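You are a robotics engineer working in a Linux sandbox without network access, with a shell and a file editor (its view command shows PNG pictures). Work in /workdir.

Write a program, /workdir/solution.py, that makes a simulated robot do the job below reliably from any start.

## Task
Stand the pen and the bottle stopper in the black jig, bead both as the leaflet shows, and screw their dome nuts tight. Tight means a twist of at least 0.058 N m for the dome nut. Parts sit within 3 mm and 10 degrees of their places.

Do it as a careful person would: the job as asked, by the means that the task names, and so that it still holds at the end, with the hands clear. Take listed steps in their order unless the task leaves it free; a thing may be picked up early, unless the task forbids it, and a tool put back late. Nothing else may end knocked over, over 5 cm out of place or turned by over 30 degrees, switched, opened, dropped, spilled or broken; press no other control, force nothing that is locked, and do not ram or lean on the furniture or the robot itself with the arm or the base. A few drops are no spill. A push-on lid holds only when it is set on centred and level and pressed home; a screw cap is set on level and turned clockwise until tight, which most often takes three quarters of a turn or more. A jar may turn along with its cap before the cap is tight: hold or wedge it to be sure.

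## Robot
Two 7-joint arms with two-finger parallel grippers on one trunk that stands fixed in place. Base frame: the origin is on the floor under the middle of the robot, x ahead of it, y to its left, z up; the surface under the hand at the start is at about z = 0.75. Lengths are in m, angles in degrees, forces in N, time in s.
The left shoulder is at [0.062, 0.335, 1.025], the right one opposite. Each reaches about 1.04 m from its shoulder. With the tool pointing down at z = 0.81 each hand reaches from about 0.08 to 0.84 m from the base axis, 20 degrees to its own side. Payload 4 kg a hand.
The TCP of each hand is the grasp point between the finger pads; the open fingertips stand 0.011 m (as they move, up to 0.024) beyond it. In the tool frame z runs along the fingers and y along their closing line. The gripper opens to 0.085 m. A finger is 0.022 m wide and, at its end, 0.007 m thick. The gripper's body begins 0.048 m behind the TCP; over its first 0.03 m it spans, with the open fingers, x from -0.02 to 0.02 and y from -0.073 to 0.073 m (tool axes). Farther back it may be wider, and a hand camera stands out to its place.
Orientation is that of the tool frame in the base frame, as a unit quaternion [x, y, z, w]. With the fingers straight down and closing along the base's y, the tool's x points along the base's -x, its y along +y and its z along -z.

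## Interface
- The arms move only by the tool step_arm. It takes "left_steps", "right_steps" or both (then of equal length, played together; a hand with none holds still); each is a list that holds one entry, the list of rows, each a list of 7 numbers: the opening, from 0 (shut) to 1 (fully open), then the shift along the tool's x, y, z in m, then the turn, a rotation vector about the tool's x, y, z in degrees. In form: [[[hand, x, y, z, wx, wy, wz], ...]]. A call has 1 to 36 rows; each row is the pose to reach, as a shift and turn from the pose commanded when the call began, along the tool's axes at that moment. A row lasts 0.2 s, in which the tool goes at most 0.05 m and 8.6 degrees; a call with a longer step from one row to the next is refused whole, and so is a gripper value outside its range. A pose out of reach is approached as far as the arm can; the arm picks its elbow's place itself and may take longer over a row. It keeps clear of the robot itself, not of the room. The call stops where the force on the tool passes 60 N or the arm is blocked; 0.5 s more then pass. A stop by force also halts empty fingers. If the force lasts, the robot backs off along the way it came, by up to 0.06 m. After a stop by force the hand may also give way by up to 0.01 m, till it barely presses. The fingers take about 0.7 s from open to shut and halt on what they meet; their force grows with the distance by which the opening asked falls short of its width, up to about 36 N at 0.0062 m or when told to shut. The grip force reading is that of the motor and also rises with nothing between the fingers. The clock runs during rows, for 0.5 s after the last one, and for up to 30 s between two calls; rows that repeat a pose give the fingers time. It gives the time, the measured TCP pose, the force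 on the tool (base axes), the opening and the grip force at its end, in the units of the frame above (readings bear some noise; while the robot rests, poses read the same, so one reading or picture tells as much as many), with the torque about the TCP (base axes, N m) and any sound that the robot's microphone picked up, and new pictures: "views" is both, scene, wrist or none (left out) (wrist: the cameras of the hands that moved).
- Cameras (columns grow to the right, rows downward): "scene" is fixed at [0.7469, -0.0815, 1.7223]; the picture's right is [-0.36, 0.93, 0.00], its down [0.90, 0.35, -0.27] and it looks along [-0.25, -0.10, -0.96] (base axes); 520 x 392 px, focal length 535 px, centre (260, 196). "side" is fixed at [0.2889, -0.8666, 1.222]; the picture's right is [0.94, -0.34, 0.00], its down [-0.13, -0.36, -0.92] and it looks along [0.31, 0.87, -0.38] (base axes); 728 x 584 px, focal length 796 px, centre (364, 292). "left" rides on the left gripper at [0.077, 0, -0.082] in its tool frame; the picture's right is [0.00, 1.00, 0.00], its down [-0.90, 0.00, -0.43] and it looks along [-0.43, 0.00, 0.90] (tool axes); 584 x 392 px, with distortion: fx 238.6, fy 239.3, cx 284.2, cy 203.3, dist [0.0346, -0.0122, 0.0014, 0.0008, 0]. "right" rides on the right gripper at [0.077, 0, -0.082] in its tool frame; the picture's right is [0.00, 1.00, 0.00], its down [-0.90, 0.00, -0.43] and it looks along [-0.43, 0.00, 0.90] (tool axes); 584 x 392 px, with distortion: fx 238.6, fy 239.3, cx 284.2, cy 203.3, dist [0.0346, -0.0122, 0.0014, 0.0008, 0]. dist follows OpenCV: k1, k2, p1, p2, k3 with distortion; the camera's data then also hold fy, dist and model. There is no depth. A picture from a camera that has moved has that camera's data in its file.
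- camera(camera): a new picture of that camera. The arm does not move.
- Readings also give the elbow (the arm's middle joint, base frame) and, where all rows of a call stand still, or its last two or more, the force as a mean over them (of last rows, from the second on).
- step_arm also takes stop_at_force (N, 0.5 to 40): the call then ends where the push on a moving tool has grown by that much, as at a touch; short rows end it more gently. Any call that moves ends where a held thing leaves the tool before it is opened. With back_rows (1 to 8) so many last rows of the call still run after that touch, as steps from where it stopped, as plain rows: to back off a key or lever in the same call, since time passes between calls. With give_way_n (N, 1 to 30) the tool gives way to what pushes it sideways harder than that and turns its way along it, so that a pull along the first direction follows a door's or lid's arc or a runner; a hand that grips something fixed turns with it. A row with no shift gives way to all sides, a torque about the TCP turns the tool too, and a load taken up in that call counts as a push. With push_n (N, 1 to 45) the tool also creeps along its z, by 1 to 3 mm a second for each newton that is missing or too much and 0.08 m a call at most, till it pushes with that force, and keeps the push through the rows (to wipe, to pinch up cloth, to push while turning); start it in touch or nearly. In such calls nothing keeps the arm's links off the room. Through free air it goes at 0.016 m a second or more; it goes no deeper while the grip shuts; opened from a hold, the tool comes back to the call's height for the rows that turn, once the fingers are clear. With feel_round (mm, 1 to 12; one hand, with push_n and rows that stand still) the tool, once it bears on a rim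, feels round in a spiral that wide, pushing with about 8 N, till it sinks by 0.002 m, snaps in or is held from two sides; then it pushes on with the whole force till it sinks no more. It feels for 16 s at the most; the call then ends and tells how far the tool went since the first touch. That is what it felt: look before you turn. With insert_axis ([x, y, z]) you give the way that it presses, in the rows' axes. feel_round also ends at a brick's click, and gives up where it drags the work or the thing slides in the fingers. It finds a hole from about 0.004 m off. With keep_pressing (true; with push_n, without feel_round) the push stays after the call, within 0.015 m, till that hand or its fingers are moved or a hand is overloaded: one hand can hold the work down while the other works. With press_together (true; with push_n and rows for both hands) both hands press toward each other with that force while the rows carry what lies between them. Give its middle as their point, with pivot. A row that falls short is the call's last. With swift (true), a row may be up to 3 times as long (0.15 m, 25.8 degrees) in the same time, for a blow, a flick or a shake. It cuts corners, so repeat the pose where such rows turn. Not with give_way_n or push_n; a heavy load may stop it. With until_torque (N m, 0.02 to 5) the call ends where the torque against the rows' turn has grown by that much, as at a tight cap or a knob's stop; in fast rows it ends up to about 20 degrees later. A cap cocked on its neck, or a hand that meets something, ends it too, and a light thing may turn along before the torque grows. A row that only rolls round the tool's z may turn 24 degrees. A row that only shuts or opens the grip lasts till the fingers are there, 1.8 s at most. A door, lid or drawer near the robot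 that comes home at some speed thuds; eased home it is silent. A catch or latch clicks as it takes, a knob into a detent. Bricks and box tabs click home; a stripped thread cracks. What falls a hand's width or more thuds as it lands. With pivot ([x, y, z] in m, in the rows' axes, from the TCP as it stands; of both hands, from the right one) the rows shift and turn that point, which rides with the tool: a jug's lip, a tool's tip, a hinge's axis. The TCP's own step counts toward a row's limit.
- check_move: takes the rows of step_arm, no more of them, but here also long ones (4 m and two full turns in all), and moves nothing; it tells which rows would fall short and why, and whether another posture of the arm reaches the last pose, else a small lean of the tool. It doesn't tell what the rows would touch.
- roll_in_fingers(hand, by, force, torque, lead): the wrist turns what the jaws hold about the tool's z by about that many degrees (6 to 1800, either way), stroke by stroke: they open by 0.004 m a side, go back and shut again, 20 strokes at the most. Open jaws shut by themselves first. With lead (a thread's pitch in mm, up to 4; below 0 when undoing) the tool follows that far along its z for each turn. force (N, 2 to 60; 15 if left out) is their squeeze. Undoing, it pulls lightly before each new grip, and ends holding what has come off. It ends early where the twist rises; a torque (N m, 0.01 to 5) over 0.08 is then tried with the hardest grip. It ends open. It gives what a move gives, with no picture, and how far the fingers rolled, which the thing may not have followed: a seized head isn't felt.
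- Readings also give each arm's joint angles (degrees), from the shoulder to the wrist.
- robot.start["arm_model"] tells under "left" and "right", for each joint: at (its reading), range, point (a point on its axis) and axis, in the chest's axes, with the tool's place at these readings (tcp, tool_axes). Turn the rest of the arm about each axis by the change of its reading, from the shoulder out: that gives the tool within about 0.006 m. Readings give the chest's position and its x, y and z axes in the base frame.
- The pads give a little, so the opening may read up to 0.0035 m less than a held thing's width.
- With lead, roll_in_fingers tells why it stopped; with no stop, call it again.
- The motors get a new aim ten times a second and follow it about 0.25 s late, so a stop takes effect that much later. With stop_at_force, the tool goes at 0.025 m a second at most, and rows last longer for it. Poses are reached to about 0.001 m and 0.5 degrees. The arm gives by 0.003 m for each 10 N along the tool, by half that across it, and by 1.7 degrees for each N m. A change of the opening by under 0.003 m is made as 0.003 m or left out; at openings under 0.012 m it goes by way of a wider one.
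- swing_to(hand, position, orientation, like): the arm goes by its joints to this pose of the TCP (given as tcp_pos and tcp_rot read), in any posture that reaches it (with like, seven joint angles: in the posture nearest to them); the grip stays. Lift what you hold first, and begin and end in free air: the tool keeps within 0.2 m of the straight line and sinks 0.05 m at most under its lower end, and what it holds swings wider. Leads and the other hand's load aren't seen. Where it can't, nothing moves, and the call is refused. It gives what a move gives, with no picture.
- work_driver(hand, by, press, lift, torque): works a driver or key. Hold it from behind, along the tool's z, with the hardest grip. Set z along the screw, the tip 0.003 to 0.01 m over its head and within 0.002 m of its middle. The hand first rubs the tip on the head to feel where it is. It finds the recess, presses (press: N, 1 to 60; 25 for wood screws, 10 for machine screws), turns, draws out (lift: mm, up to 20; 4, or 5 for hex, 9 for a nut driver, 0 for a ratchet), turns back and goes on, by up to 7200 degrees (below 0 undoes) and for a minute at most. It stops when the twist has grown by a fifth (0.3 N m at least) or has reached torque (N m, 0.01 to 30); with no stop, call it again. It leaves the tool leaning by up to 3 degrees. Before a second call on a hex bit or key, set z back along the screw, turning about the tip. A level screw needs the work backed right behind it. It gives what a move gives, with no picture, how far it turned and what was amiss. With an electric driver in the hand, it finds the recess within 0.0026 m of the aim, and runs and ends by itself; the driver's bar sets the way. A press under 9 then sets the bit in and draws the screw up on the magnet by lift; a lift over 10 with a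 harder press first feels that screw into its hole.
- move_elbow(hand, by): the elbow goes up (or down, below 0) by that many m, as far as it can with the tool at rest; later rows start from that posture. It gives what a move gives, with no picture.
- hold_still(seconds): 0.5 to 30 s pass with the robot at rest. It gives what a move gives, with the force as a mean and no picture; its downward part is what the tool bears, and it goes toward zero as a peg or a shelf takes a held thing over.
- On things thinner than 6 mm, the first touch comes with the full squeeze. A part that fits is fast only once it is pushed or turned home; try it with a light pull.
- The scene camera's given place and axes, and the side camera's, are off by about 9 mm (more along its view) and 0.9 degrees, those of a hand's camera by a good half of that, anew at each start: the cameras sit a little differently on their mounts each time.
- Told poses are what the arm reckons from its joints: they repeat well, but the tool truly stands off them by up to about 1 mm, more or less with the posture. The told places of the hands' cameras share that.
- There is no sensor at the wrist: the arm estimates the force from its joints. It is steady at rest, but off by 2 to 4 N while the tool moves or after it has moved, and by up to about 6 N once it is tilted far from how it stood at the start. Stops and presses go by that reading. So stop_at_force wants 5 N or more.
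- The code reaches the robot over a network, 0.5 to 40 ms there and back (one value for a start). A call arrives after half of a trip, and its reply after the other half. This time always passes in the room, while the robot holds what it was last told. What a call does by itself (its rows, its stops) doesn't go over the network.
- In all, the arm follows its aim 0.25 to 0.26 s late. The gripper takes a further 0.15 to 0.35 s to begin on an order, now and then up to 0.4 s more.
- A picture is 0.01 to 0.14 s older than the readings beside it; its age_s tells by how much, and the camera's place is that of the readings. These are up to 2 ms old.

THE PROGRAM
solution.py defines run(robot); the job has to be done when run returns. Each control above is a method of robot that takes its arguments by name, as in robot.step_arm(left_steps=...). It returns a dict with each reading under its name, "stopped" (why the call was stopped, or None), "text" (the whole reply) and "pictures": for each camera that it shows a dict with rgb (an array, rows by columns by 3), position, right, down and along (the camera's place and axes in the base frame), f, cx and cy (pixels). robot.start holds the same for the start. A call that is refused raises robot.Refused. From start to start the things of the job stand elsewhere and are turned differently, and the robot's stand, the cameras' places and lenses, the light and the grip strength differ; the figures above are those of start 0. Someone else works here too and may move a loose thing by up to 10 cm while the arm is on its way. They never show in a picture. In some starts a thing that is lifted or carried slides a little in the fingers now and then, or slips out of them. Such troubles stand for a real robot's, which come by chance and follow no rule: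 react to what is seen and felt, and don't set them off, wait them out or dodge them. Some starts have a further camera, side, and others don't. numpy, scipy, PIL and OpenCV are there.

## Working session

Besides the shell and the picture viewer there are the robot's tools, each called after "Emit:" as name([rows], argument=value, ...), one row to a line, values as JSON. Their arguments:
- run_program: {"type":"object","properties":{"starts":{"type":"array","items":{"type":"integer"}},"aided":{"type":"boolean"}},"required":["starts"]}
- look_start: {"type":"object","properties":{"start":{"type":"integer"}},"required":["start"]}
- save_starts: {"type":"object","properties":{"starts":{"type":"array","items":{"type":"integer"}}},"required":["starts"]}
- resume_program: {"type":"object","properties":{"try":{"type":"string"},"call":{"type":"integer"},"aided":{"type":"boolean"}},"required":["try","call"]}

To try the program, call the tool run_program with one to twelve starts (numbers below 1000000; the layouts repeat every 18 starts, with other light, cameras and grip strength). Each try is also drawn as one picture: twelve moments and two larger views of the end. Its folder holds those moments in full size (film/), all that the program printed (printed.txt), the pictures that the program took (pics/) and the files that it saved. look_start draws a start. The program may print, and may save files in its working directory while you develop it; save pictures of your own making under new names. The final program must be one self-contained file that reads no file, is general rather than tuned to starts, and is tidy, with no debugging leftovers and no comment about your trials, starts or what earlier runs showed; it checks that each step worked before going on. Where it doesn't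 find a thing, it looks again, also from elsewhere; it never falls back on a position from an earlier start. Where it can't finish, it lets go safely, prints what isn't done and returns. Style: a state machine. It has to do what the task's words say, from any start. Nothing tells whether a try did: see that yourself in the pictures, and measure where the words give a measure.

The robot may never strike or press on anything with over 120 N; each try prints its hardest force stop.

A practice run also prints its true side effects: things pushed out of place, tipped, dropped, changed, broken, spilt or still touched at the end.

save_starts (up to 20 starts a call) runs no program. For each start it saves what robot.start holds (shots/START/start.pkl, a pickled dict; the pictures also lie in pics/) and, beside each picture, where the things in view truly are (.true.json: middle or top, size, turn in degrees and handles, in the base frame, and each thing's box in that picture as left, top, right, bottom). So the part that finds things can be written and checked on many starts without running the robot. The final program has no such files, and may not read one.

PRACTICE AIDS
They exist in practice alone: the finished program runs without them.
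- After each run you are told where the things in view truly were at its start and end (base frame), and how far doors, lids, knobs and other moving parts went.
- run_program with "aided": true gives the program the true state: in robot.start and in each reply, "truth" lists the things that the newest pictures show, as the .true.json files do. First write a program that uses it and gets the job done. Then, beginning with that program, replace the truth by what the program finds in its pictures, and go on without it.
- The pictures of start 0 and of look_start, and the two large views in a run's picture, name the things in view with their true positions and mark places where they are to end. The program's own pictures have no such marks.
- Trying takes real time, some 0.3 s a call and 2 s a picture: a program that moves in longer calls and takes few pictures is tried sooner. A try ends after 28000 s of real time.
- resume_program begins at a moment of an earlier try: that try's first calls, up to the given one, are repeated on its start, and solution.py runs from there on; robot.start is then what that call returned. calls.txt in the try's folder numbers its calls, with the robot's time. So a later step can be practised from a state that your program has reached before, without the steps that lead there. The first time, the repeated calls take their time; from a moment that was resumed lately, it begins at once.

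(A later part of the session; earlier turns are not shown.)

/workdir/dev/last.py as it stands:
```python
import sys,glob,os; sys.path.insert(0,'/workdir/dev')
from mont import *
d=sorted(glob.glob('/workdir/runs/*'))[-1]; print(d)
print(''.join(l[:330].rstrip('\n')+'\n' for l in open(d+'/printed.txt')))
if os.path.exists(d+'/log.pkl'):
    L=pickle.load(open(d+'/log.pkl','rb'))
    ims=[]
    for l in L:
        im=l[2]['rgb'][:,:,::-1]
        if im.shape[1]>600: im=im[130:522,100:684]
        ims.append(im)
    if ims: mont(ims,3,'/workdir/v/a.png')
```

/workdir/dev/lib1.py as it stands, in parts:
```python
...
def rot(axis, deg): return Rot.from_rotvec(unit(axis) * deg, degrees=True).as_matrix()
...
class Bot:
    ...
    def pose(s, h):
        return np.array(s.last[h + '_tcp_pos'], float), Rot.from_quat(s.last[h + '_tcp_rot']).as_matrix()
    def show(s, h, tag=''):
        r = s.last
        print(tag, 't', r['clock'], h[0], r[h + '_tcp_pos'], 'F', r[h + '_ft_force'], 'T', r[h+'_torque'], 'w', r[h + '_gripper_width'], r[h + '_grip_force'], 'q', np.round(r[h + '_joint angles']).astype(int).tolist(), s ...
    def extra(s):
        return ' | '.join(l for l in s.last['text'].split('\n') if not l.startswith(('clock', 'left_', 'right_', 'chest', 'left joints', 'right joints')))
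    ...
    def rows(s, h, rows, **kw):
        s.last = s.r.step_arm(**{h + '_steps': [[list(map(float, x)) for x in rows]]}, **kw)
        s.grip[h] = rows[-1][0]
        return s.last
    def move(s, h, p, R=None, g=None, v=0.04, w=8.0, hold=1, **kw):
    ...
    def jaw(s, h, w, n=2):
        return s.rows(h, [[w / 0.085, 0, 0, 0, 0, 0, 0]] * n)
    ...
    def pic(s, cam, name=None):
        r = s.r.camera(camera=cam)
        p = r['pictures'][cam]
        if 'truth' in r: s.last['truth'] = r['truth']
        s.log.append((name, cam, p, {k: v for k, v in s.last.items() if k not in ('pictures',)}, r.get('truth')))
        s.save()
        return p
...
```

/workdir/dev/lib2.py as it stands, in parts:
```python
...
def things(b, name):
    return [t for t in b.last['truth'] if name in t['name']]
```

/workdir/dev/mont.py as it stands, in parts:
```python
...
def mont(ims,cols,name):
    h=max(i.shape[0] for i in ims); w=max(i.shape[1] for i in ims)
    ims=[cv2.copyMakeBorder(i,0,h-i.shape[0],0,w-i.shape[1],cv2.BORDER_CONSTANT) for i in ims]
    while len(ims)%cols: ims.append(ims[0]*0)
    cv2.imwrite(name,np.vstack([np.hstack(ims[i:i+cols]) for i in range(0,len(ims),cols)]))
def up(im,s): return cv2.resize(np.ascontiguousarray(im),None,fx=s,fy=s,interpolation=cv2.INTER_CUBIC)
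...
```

```bash
cd /workdir; head -8 runs/011_start0/printed.txt | cut -c1-300; tail -3 runs/011_start0/calls.txt | cut -c1-200; python3 dev/last.py >/dev/null; cat > dev/e7.py <<'EOF'
def run(robot):
    b = Bot(robot); h='right'
    b.pic('left')
    def tr():
        n=max(things(b,'nut'),key=lambda t:t['centre'][2]); t=things(b,'pen')[0]
        print('      nut',n['centre'],n['yaw'],n['tilt'],n['foot_top_z'],'pen',t['yaw'],t['tilt'],t['centre'],'LT',b.last['left_torque'],b.last['left_ft_force'])
    for k in range(6):
        b.last=robot.roll_in_fingers(hand=h,by=500,force=20,torque=0.075,lead=0.5); b.show(h,'roll'); tr()
    b.pic('side'); b.pic('left')
EOF
cat dev/lib1.py dev/lib2.py dev/e7.py > solution.py
```

```text
grip t 392.3 r [0.6662, -0.205, 0.8023] F [-0.2, 1.8, 1.4] T [-0.1, -0.05, 0.12] w 0.0147 20.3 q [-11, 68, -58, 63, 55, 75, -26] 
  swing l [17, 67, -49, 134, 157, 107, -144] [-0.2, 0.2, -0.0, 0.0, 0.3, 0.1, 0.2] 7.0 
pre t 402.9 l [0.5287, -0.0036, 0.9222] F [1.2, -5.3, 0.9] T [0.28, 0.3, 0.63] w 0.0355 0.1 q [17, 67, -49, 134, 157, 107, -144] 
at t 406.2 l [0.585, -0.0229, 0.853] F [-0.9, -4.1, -0.5] T [-0.03, -0.06, 0.36] w 0.0355 0.1 q [16, 74, -41, 122, 167, 99, -144] 
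hold t 407.7 l [0.5843, -0.0242, 0.8534] F [-0.6, -7.3, -0.9] T [-0.13, -0.06, 0.27] w 0.0109 35.6 q [16, 75, -41, 122, 166, 100, -144] 
     pen blank [0.595, -0.027, 0.866] yaw 49.0 tilt 1 [0.786, 0.946]
over t 410.8 r [0.5955, -0.0282, 0.9758] F [0.4, 0.0, -0.1] T [-0.12, -0.03, 0.02] w 0.0147 19.5 q [9, 59, -68, 49, 53, 96, 6] 
      nut [0.595, -0.029, 0.958] -45.0 0 [0.949, 0.966] pen 49.0 1 [0.594, -0.027, 0.866] LT [-0.16, -0.08, 0.28] [0.5, -8.0, -1.2]
243 539.2 s roll_in_fingers
244 539.2 s camera
245 539.3 s camera
```

View /workdir/v/a.png

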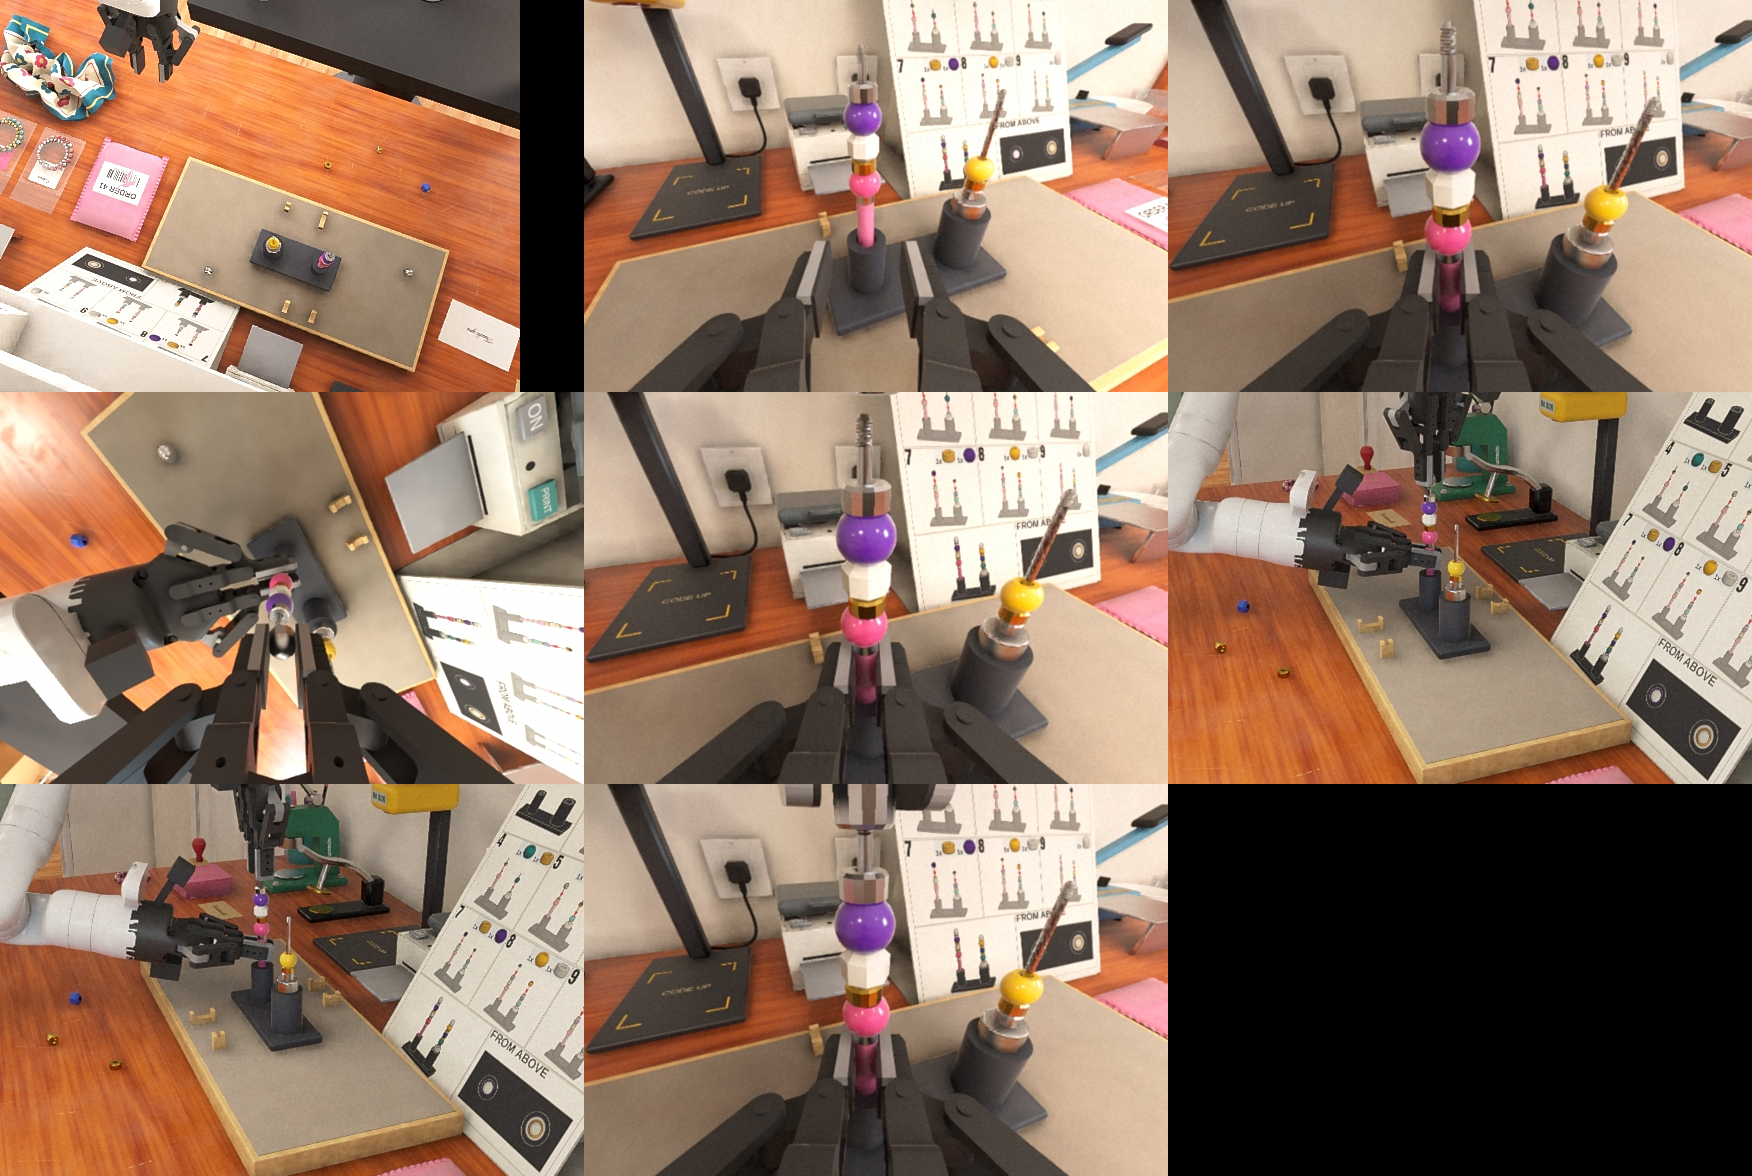

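Emit:
resume_program(try="runs/011_start0", call=243, aided=true)

```text
start 0: the program ran to its end; ended at 669 s after 9 calls; force stops 0; side effects: bd stopper bead1 on the floor; bd pen is still touched; picture: runs/012_start0/film.png
truly, at the start (base frame, m): pen blank middle [0.676, -0.065, 0.794], turned 0.0 degrees; round pink bead middle [0.57, -0.205, 0.783], turned -90.0 degrees; gold spacer middle [0.666, 0.065, 0.78], turned -90.0 degrees; faceted white bead middle [0.595, 0.12, 0.783], turned -90.0 degrees; gold spacer middle [0.547, -0.26, 0.78], turned -90.0 degrees; round purple bead middle [0.643, 0.12, 0.783], turned -90.0 degrees; silver spacer middle [0.522, -0.205, 0.78], turned -90.0 degrees; bottle stopper middle [0.512, -0.078, 0.794], turned -177.0 degrees; silver spacer middle [0.57, 0.065, 0.78], turned -90.0 degrees; round teal bead middle [0.522, 0.065, 0.783], turned -90.0 degrees; gold spacer middle [0.595, -0.26, 0.78], turned -90.0 degrees; faceted blue bead middle [0.618, 0.065, 0.783], turned -90.0 degrees; gold spacer middle [0.643, -0.26, 0.78], turned -90.0 degrees; round yellow bead middle [0.618, -0.205, 0.783], turned -90.0 degrees; dome nut middle [0.547, 0.12, 0.784], turned -90.0 degrees; dome nut middle [0.666, -0.205, 0.784], turned -90.0 degrees
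truly, at the end (base frame, m): pen blank middle [0.595, -0.027, 0.866], turned 23.0 degrees; round pink bead middle [0.595, -0.027, 0.879], turned -137.0 degrees; gold spacer middle [0.401, -0.073, 0.754], turned 38.0 degrees; faceted white bead middle [0.595, -0.027, 0.901], turned -173.0 degrees; gold spacer middle [0.596, -0.027, 0.89], turned -115.0 degrees; round purple bead middle [0.595, -0.027, 0.916], turned -174.0 degrees; silver spacer middle [0.596, -0.113, 0.852], turned -91.0 degrees; bottle stopper middle [0.595, -0.112, 0.857], turned 40.0 degrees; silver spacer middle [0.595, -0.027, 0.927], turned -180.0 degrees; gold spacer middle [0.339, 0.009, 0.756], turned 6.0 degrees; faceted blue bead middle [0.38, 0.111, 0.758], turned -132.0 degrees; gold spacer middle [0.596, -0.113, 0.86], turned -94.0 degrees; round yellow bead middle [0.596, -0.112, 0.872], turned -90.0 degrees; dome nut middle [0.547, 0.12, 0.784], turned -90.0 degrees; dome nut middle [0.595, -0.027, 0.948], turned -113.0 degrees; beading jig middle [0.595, -0.07, 0.806], turned -90.0 degrees
roll t 574.3 r [0.5938, -0.0271, 0.9668] F [0.9, -0.5, 1.0] T [0.07, 0.08, 0.04] w 0.0224 0.1 q [41, 47, 29, 54, -21, 84, -158] fingers rolled: 500.0 | strokes: 4
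      nut [0.595, -0.027, 0.949] -73.0 1 [0.94, 0.957] pen 45.0 1 [0.595, -0.027, 0.866] LT [-0.01, -0.26, 0.47] [0.1, -5.0, -2.4]
roll t 622.4 r [0.5941, -0.0269, 0.966] F [0.1, 0.4, 1.4] T [-0.1, 0.04, 0.08] w 0.0224 0.0 q [27, 46, -5, 52, 4, 81, -10] fingers rolled: 371.0 | strokes: 5 | stopped: the twist at the wrist rose to the torque asked for
      nut [0.594, -0.027, 0.948] -92.0 1 [0.939, 0.956] pen 43.0 1 [0.595, -0.027, 0.866] LT [0.08, -0.01, 0.26] [0.1, -4.1, 0.1]
roll t 634.5 r [0.5945, -0.0272, 0.9658] F [0.7, 2.2, 0.7] T [-0.34, 0.17, -0.02] w 0.0224 0.0 q [28, 46, -4, 52, 3, 81, -14] fingers rolled: 2.0 | strokes: 2 | stopped: the twist at the wrist rose to the torque asked for
      nut [0.595, -0.027, 0.948] -96.0 0 [0.939, 0.956] pen 39.0 0 [0.595, -0.027, 0.866] LT [0.13, -0.05, 0.59] [-1.3, -5.4, -0.3]
roll t 646.3 r [0.5948, -0.0275, 0.9659] F [0.2, 1.0, 1.3] T [0.0, 0.02, 0.11] w 0.0224 0.0 q [28, 46, -3, 52, 2, 81, -19] fingers rolled: 2.0 | strokes: 2 | stopped: the twist at the wrist rose to the torque asked for
      nut [0.595, -0.027, 0.948] -103.0 0 [0.939, 0.956] pen 32.0 0 [0.595, -0.027, 0.866] LT [0.14, 0.06, 0.59] [-0.8, -6.0, 0.0]
roll t 657.5 r [0.5951, -0.0276, 0.9657] F [-0.2, 0.2, 1.6] T [-0.08, 0.05, 0.02] w 0.0224 0.1 q [28, 46, -2, 52, 1, 81, -24] fingers rolled: 2.0 | strokes: 2 | stopped: the twist at the wrist rose to the torque asked for
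      nut [0.595, -0.027, 0.948] -108.0 0 [0.939, 0.956] pen 28.0 0 [0.595, -0.027, 0.866] LT [-0.01, -0.04, 0.56] [-0.4, -6.1, -1.5]
roll t 669.0 r [0.5953, -0.0276, 0.9655] F [-0.6, 0.9, -0.1] T [-0.22, -0.09, -0.08] w 0.0224 0.1 q [29, 46, -1, 52, 0, 81, -29] fingers rolled: 2.0 | strokes: 2 | stopped: the twist at the wrist rose to the torque asked for
      nut [0.595, -0.027, 0.948] -113.0 0 [0.939, 0.956] pen 23.0 0 [0.595, -0.027, 0.866] LT [-0.02, -0.29, 0.61] [-0.7, -5.8, -2.2]
```

```bash
cd /workdir; tail -4 runs/012_start0/calls.txt | cut -c1-200; cat > dev/e8.py <<'EOF'
def run(robot):
    b = Bot(robot); h='right'
    b.pic('left')
    def tr(tag=''):
        n=max(things(b,'nut'),key=lambda t:t['centre'][2]); t=things(b,'pen')[0]
        print(tag,b.last['clock'],n['centre'],n['yaw'],n['tilt'],'pen',t['yaw'],t['tilt'],'rel',(n['yaw']-t['yaw'])%360,'RT',b.last['right_torque'][2],'LT',b.last['left_torque'][2],'w',b.last['right_gripper_width'],b.last['right_grip_force'],b.extra()[:100])
    def still(tag):
        b.last=robot.hold_still(seconds=1); tr(tag)
    still('open')
    b.jaw(h,0.010); still('shut')
    for k in range(3):
        b.rows(h,[[b.grip[h],0,0,0,0,0,3*i/3] for i in range(1,4)]); still('turned')
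    b.jaw(h,0.0224); still('open')
    b.last=robot.roll_in_fingers(hand=h,by=-720,force=20,lead=-0.7); tr('undo'); b.show(h)
    b.jaw(h,0.0224)
    p,R=b.pose(h); c=p+R[:,2]*0.018
    R2=rot([-0.5,0.87,0],-5)@R
    b.move(h,c-R2[:,2]*0.018,R2); b.show(h,'leaned'); print(R2[:,2])
    for k in range(4):
        b.last=robot.roll_in_fingers(hand=h,by=400,force=20,torque=0.075,lead=0.7); tr('roll'); b.show(h)
    b.pic('side'); b.pic('left')
EOF
cat dev/lib1.py dev/lib2.py dev/e8.py > solution.py
```

```text
249 657.5 s roll_in_fingers
250 669.0 s roll_in_fingers
251 669.0 s camera
252 669.0 s camera
```

Emit:
resume_program(try="runs/012_start0", call=250, aided=true)

```text
start 0: the program ran to its end; ended at 831 s after 21 calls; force stops 0; side effects: bd stopper bead1 on the floor; bd pen is still touched; picture: runs/013_start0/film.png
truly, at the start (base frame, m): pen blank middle [0.676, -0.065, 0.794], turned 0.0 degrees; round pink bead middle [0.57, -0.205, 0.783], turned -90.0 degrees; gold spacer middle [0.666, 0.065, 0.78], turned -90.0 degrees; faceted white bead middle [0.595, 0.12, 0.783], turned -90.0 degrees; gold spacer middle [0.547, -0.26, 0.78], turned -90.0 degrees; round purple bead middle [0.643, 0.12, 0.783], turned -90.0 degrees; silver spacer middle [0.522, -0.205, 0.78], turned -90.0 degrees; bottle stopper middle [0.512, -0.078, 0.794], turned -177.0 degrees; silver spacer middle [0.57, 0.065, 0.78], turned -90.0 degrees; round teal bead middle [0.522, 0.065, 0.783], turned -90.0 degrees; gold spacer middle [0.595, -0.26, 0.78], turned -90.0 degrees; faceted blue bead middle [0.618, 0.065, 0.783], turned -90.0 degrees; gold spacer middle [0.643, -0.26, 0.78], turned -90.0 degrees; round yellow bead middle [0.618,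 -0.205, 0.783], turned -90.0 degrees; dome nut middle [0.547, 0.12, 0.784], turned -90.0 degrees; dome nut middle [0.666, -0.205, 0.784], turned -90.0 degrees
truly, at the end (base frame, m): pen blank middle [0.595, -0.028, 0.87], turned 17.0 degrees; round pink bead middle [0.595, -0.028, 0.883], turned -143.0 degrees; gold spacer middle [0.401, -0.073, 0.754], turned 38.0 degrees; faceted white bead middle [0.595, -0.028, 0.905], turned -179.0 degrees; gold spacer middle [0.595, -0.028, 0.894], turned -121.0 degrees; round purple bead middle [0.595, -0.028, 0.92], turned -180.0 degrees; silver spacer middle [0.596, -0.113, 0.852], turned -91.0 degrees; bottle stopper middle [0.595, -0.112, 0.857], turned 40.0 degrees; silver spacer middle [0.595, -0.028, 0.931], turned 175.0 degrees; gold spacer middle [0.339, 0.009, 0.756], turned 6.0 degrees; faceted blue bead middle [0.38, 0.111, 0.758], turned -132.0 degrees; gold spacer middle [0.596, -0.113, 0.86], turned -94.0 degrees; round yellow bead middle [0.596, -0.112, 0.872], turned -90.0 degrees; dome nut middle [0.547, 0.12, 0.784], turned -90.0 degrees; dome nut middle [0.595, -0.028, 0.951], turned -119.0 degrees; beading jig middle [0.595, -0.07, 0.806], turned -90.0 degrees
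 0 rel 224.0 RT -0.07 LT 0.62 w 0.0224 0.0 
shut 673.4 [0.595, -0.027, 0.948] -113.0 0 pen 23.0 0 rel 224.0 RT -0.06 LT 0.63 w 0.0147 21.1 
turned 676.0 [0.595, -0.027, 0.948] -115.0 0 pen 23.0 0 rel 222.0 RT -0.08 LT 0.51 w 0.0147 21.0 
turned 678.6 [0.595, -0.027, 0.948] -116.0 0 pen 22.0 0 rel 222.0 RT 0.1 LT 0.48 w 0.0147 20.7 
turned 681.3 [0.596, -0.027, 0.948] -118.0 0 pen 20.0 0 rel 222.0 RT 0.05 LT 0.5 w 0.0147 21.0 
open 684.1 [0.596, -0.027, 0.948] -117.0 0 pen 21.0 0 rel 222.0 RT -0.04 LT 0.63 w 0.0227 0.0 
undo 744.8 [0.595, -0.028, 0.953] -121.0 0 pen 21.0 0 rel 218.0 RT -0.09 LT 0.36 w 0.0224 0.0 fingers rolled: -720.0 | strokes: 5
 t 744.8 r [0.5946, -0.0282, 0.9695] F [-0.3, 1.0, 1.0] T [-0.28, 0.04, -0.09] w 0.0224 0.0 q [17, 50, -34, 50, 25, 86, 130] fingers rolled: -720.0 | strokes: 5
leaned t 746.6 r [0.593, -0.0294, 0.969] F [-0.7, 1.1, 1.1] T [-0.31, -0.04, 0.04] w 0.0224 0.0 q [14, 46, -34, 59, 25, 77, 128] 
[ 0.07015287  0.05184165 -0.99618824]
roll 769.7 [0.595, -0.028, 0.952] -162.0 0 pen 21.0 0 rel 177.0 RT 0.01 LT 0.29 w 0.0224 0.1 fingers rolled: 400.0 | strokes: 3
 t 769.7 r [0.5927, -0.0297, 0.9683] F [-0.4, -0.2, 0.7] T [0.03, -0.24, 0.01] w 0.0224 0.1 q [35, 41, 13, 62, -10, 73, -72] fingers rolled: 400.0 | strokes: 3
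roll 808.1 [0.596, -0.028, 0.952] -110.0 0 pen 21.0 0 rel 229.0 RT -0.15 LT 0.55 w 0.0224 0.0 fingers rolled: 292.0 | strokes: 5 | stopped: the twist at the wrist rose to the torque asked for
 t 808.1 r [0.5935, -0.0289, 0.9668] F [0.6, 0.0, 1.7] T [-0.07, 0.03, -0.15] w 0.0224 0.0 q [29, 41, 0, 61, 0, 73, -25] fingers rolled: 292.0 | strokes: 5 | stopped: the twist at the wrist rose to the torque asked for
roll 819.5 [0.595, -0.028, 0.952] -115.0 0 pen 21.0 0 rel 224.0 RT -0.03 LT 0.37 w 0.0224 0.2 fingers rolled: 2.0 | strokes: 2 | stopped: the twist at the wrist rose to the torque asked for
 t 819.5 r [0.5934, -0.0293, 0.9667] F [0.5, 1.0, 1.4] T [-0.05, 0.05, -0.03] w 0.0224 0.2 q [30, 41, 1, 61, -1, 73, -30] fingers rolled: 2.0 | strokes: 2 | stopped: the twist at the wrist rose to the torque asked for
roll 830.7 [0.595, -0.028, 0.951] -119.0 0 pen 17.0 0 rel 224.0 RT -0.07 LT 0.22 w 0.0224 0.0 fingers rolled: 2.0 | strokes: 2 | stopped: the twist at the wrist rose to the torque asked for
 t 830.7 r [0.5936, -0.0294, 0.9665] F [0.7, 1.7, 0.4] T [-0.22, -0.13, -0.07] w 0.0224 0.0 q [30, 42, 2, 60, -2, 74, -34] fingers rolled: 2.0 | strokes: 2 | stopped: the twist at the wrist rose to the torque asked for
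```

```bash
cd /workdir; python3 dev/last.py | cut -c1-260
```

```text
/workdir/runs/013_start0
open 670.5 [0.595, -0.027, 0.948] -113.0 0 pen 23.0 0 rel 224.0 RT -0.07 LT 0.62 w 0.0224 0.0 
shut 673.4 [0.595, -0.027, 0.948] -113.0 0 pen 23.0 0 rel 224.0 RT -0.06 LT 0.63 w 0.0147 21.1 
turned 676.0 [0.595, -0.027, 0.948] -115.0 0 pen 23.0 0 rel 222.0 RT -0.08 LT 0.51 w 0.0147 21.0 
turned 678.6 [0.595, -0.027, 0.948] -116.0 0 pen 22.0 0 rel 222.0 RT 0.1 LT 0.48 w 0.0147 20.7 
turned 681.3 [0.596, -0.027, 0.948] -118.0 0 pen 20.0 0 rel 222.0 RT 0.05 LT 0.5 w 0.0147 21.0 
open 684.1 [0.596, -0.027, 0.948] -117.0 0 pen 21.0 0 rel 222.0 RT -0.04 LT 0.63 w 0.0227 0.0 
undo 744.8 [0.595, -0.028, 0.953] -121.0 0 pen 21.0 0 rel 218.0 RT -0.09 LT 0.36 w 0.0224 0.0 fingers rolled: -720.0 | strokes: 5
 t 744.8 r [0.5946, -0.0282, 0.9695] F [-0.3, 1.0, 1.0] T [-0.28, 0.04, -0.09] w 0.0224 0.0 q [17, 50, -34, 50, 25, 86, 130] fingers rolled: -720.0 | strokes: 5
leaned t 746.6 r [0.593, -0.0294, 0.969] F [-0.7, 1.1, 1.1] T [-0.31, -0.04, 0.04] w 0.0224 0.0 q [14, 46, -34, 59, 25, 77, 128] 
[ 0.07015287  0.05184165 -0.99618824]
roll 769.7 [0.595, -0.028, 0.952] -162.0 0 pen 21.0 0 rel 177.0 RT 0.01 LT 0.29 w 0.0224 0.1 fingers rolled: 400.0 | strokes: 3
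 t 769.7 r [0.5927, -0.0297, 0.9683] F [-0.4, -0.2, 0.7] T [0.03, -0.24, 0.01] w 0.0224 0.1 q [35, 41, 13, 62, -10, 73, -72] fingers rolled: 400.0 | strokes: 3
roll 808.1 [0.596, -0.028, 0.952] -110.0 0 pen 21.0 0 rel 229.0 RT -0.15 LT 0.55 w 0.0224 0.0 fingers rolled: 292.0 | strokes: 5 | stopped: the twist at the wrist rose to the torque asked for
 t 808.1 r [0.5935, -0.0289, 0.9668] F [0.6, 0.0, 1.7] T [-0.07, 0.03, -0.15] w 0.0224 0.0 q [29, 41, 0, 61, 0, 73, -25] fingers rolled: 292.0 | strokes: 5 | stopped: the twist at the wrist rose to the torque asked for
roll 819.5 [0.595, -0.028, 0.952] -115.0 0 pen 21.0 0 rel 224.0 RT -0.03 LT 0.37 w 0.0224 0.2 fingers rolled: 2.0 | strokes: 2 | stopped: the twist at the wrist rose to the torque asked for
 t 819.5 r [0.5934, -0.0293, 0.9667] F [0.5, 1.0, 1.4] T [-0.05, 0.05, -0.03] w 0.0224 0.2 q [30, 41, 1, 61, -1, 73, -30] fingers rolled: 2.0 | strokes: 2 | stopped: the twist at the wrist rose to the torque asked for
roll 830.7 [0.595, -0.028, 0.951] -119.0 0 pen 17.0 0 rel 224.0 RT -0.07 LT 0.22 w 0.0224 0.0 fingers rolled: 2.0 | strokes: 2 | stopped: the twist at the wrist rose to the torque asked for
 t 830.7 r [0.5936, -0.0294, 0.9665] F [0.7, 1.7, 0.4] T [-0.22, -0.13, -0.07] w 0.0224 0.0 q [30, 42, 2, 60, -2, 74, -34] fingers rolled: 2.0 | strokes: 2 | stopped: the twist at the wrist rose to the torque asked for
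```

```bash
cd /workdir; python3 - <<'EOF'
import pickle,numpy as np
for s in (0,3,12):
    d=pickle.load(open(f'shots/{s}/start.pkl','rb'))
    print(d['arm_model']['left']['range'], d['chest position'], d['left_tcp_pos'], d['right_tcp_pos'], d['left_joint angles'], d['right_joint angles'])
print(d.keys())
EOF
cut -c1-220 runs/009_start0/printed.txt | sed -n 14,75p
```

```text
[[-175.0, 175.0], [-126.0, 126.0], [-175.0, 175.0], [2.0, 145.0], [-175.0, 175.0], [-117.0, 117.0], [-175.0, 175.0]] [-0.0001, 0.0001, 1.0246] [0.4526, 0.0811, 1.0977] [0.5028, -0.3742, 1.0387] [21.0, 22.1, -17.8, 70.4, 6.5, 88.4, 142.3] [29.1, 24.4, 52.9, 85.5, -19.5, 79.8, -155.1]
[[-175.0, 175.0], [-126.0, 126.0], [-175.0, 175.0], [2.0, 145.0], [-175.0, 175.0], [-117.0, 117.0], [-175.0, 175.0]] [-0.0, 0.0, 1.0249] [0.4273, 0.169, 1.105] [0.4152, -0.1978, 1.103] [-3.4, 15.2, -36.1, 81.1, 8.9, 86.6, 147.6] [-29.2, 21.6, -71.7, 84.5, 20.4, 88.6, 138.2]
[[-175.0, 175.0], [-126.0, 126.0], [-175.0, 175.0], [2.0, 145.0], [-175.0, 175.0], [-117.0, 117.0], [-175.0, 175.0]] [0.0, -0.0001, 1.0249] [0.4893, 0.2367, 1.0248] [0.4434, -0.1218, 1.1128] [-14.4, 23.7, -39.1, 86.3, 15.2, 75.4, 153.8] [7.4, 19.6, -31.6, 73.4, 10.2, 89.7, 142.4]
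dict_keys(['stopped', 'text', 'clock', 'left_tcp_pos', 'left_tcp_rot', 'left_ft_force', 'left_torque', 'left_gripper_width', 'left_grip_force', 'left_joint angles', 'left_elbow', 'right_tcp_pos', 'right_tcp_rot', 'right_ft_force', 'right_torque', 'right_gripper_width', 'right_grip_force', 'right_joint angles', 'right_elbow', 'chest position', 'chest axes', 'pictures', 'arm_model'])
  swing r [-64, 25, -95, 107, 40, 62, -42] [-0.5, -1.7, 1.4, 0.1, -2.0, -1.5, 2.1] 7.5 
silver spacer [0.597, -0.111, 0.93] 0 rod [0.596, -0.111, 0.86] 3 off (0, 0) w 0.0131 0.0131 18.0
   on [-0.3  0.7 -8.5] False [0.9, 0.5, 1.7] [0.596, -0.11, 0.918] 0
   end silver spacer [0.597, -0.111, 0.855] [0.851, 0.859] None
round pink bead [0.595, -0.029, 0.957] 1 rod [0.595, -0.028, 0.866] 0 off (0.002, 0) w 0.0179 0.0179 21.1
   on [ 2.   0.1 -9. ] False [0.0, 2.0, 2.8] [0.597, -0.028, 0.945] 1
   end round pink bead [0.595, -0.028, 0.878] [0.871, 0.886] None
gold spacer [0.594, -0.029, 0.953] 0 rod [0.595, -0.028, 0.866] 0 off (0.0015, 0) w 0.0136 0.0136 20.9
   on [ 1.7 -0.6 -9. ] False [0.2, 1.0, 2.4] [0.596, -0.029, 0.941] 0
   end gold spacer [0.595, -0.027, 0.89] [0.886, 0.894] None
  swing l [-64, 25, -95, 107, 40, 62, -42] [-0.8, -2.2, 1.7, 0.0, -2.7, -1.8, 2.6] 11.5 
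round teal bead [0.595, -0.111, 0.933] 2 rod [0.596, -0.112, 0.859] 2 off (0, 0.002) w 0.0179 0.0176 20.1
   on [0.6 2.4 1. ] True [-0.1, -1.8, -0.5] [0.596, -0.108, 0.93] 3
   on [-0.  -0.8  0.2] True [1.0, -1.3, -0.5] [0.595, -0.111, 0.93] 4
   end bottle stopper [0.597, -0.112, 0.857] [0.79, 0.924] None
faceted white bead [0.594, -0.027, 0.956] 0 rod [0.595, -0.028, 0.866] 0 off (-0.003, 0) w 0.0157 0.0157 17.4
   on [-3.1 -0.6 -8.5] False [-1.2, -0.9, 0.1] [0.592, -0.028, 0.944] 0
   end faceted white bead [0.595, -0.027, 0.901] [0.894, 0.908] None
gold spacer [0.596, -0.11, 0.929] 0 rod [0.597, -0.112, 0.857] 3 off (0, -0.0025) w 0.0128 0.0128 17.5
   on [-0.3 -3.5  1. ] True [1.0, -0.9, -1.2] [0.596, -0.114, 0.927] 4
   on [-0.5 -0.2  0.5] True [0.4, -0.7, -1.3] [0.596, -0.111, 0.927] 6
   end bottle stopper [0.597, -0.113, 0.857] [0.79, 0.924] None
faceted blue bead [0.597, -0.112, 0.933] 1 rod [0.597, -0.113, 0.857] 4 off (-0.002, 0) w 0.016 0.016 17.3
   on [-1.7 -0.1  0.2] True [1.1, 0.3, -0.8] [0.595, -0.112, 0.93] 1
   on [-0.1 -0.5  0.4] True [0.1, -1.1, -0.4] [0.597, -0.112, 0.93] 1
   end bottle stopper [0.597, -0.113, 0.857] [0.79, 0.924] None
  swing r [-64, 25, -95, 107, 40, 62, -42] [-0.3, -2.3, 2.0, 0.1, -2.5, -1.7, 2.5] 1.4 
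gold spacer [0.595, -0.029, 0.953] 0 rod [0.595, -0.028, 0.866] 1 off (-0.003, 0) w 0.0136 0.0131 19.4
   on [-3.5  0.7 -0.2] True [1.9, 1.2, 2.1] [0.591, -0.028, 0.949] 1
   on [ 0.5  0.2 -0.2] True [1.4, 0.7, 3.0] [0.595, -0.028, 0.949] 1
   end faceted white bead [0.594, -0.026, 0.901] [0.894, 0.908] None
gold spacer [0.597, -0.113, 0.928] 1 rod [0.597, -0.113, 0.857] 3 off (0.003, 0) w 0.0141 0.0128 19.5
   on [ 3.6  0.2 -9. ] False [0.5, 0.2, 1.6] [0.6, -0.113, 0.916] 1
   end gold spacer [0.597, -0.113, 0.861] [0.856, 0.865] None
  swing l [-64, 25, -95, 107, 40, 62, -42] [-0.4, -1.8, 1.4, 0.2, -1.7, -1.5, 1.7] 1.5 
round purple bead [0.595, -0.025, 0.957] 1 rod [0.595, -0.027, 0.866] 1 off (0, 0.003) w 0.0176 0.0176 17.1
   on [-0.5  2.7 -9.2] False [1.2, -3.5, -1.0] [0.594, -0.023, 0.945] 0
   end round purple bead [0.595, -0.026, 0.915] [0.908, 0.923] None
silver spacer [0.594, -0.027, 0.953] 1 rod [0.595, -0.027, 0.866] 1 off (0, 0) w 0.0131 0.0131 17.2
   on [ 0.4  0.5 -8.9] False [-0.3, -0.5, -1.4] [0.595, -0.026, 0.941] 1
   end silver spacer [0.594, -0.026, 0.927] [0.923, 0.931] None
  swing r [-64, 25, -95, 107, 40, 62, -42] [-0.1, -1.7, 1.7, -0.1, -2.1, -1.2, 2.1] 1.5 
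round yellow bead [0.596, -0.114, 0.932] 1 rod [0.596, -0.113, 0.857] 2 off (0.003, 0) w 0.0184 0.0184 17.1
   on [ 2.9 -0.1 -9.5] False [-0.3, 0.5, 3.6] [0.599, -0.114, 0.92] 1
   end round yellow bead [0.596, -0.113, 0.872] [0.864, 0.88] None
```

```bash
cd /workdir; python3 - <<'EOF'
import sys; sys.path.insert(0,'dev')
from mont import *
ims=[up(cv2.imread(f'runs/009_start0/pics/{n}.png')[150:330,195:375],3) for n in ('111_left','145_left','165_left','186_right','191_right','115_left')]
mont(ims,3,'v/a.png')
EOF
```

```text
(no output)
```

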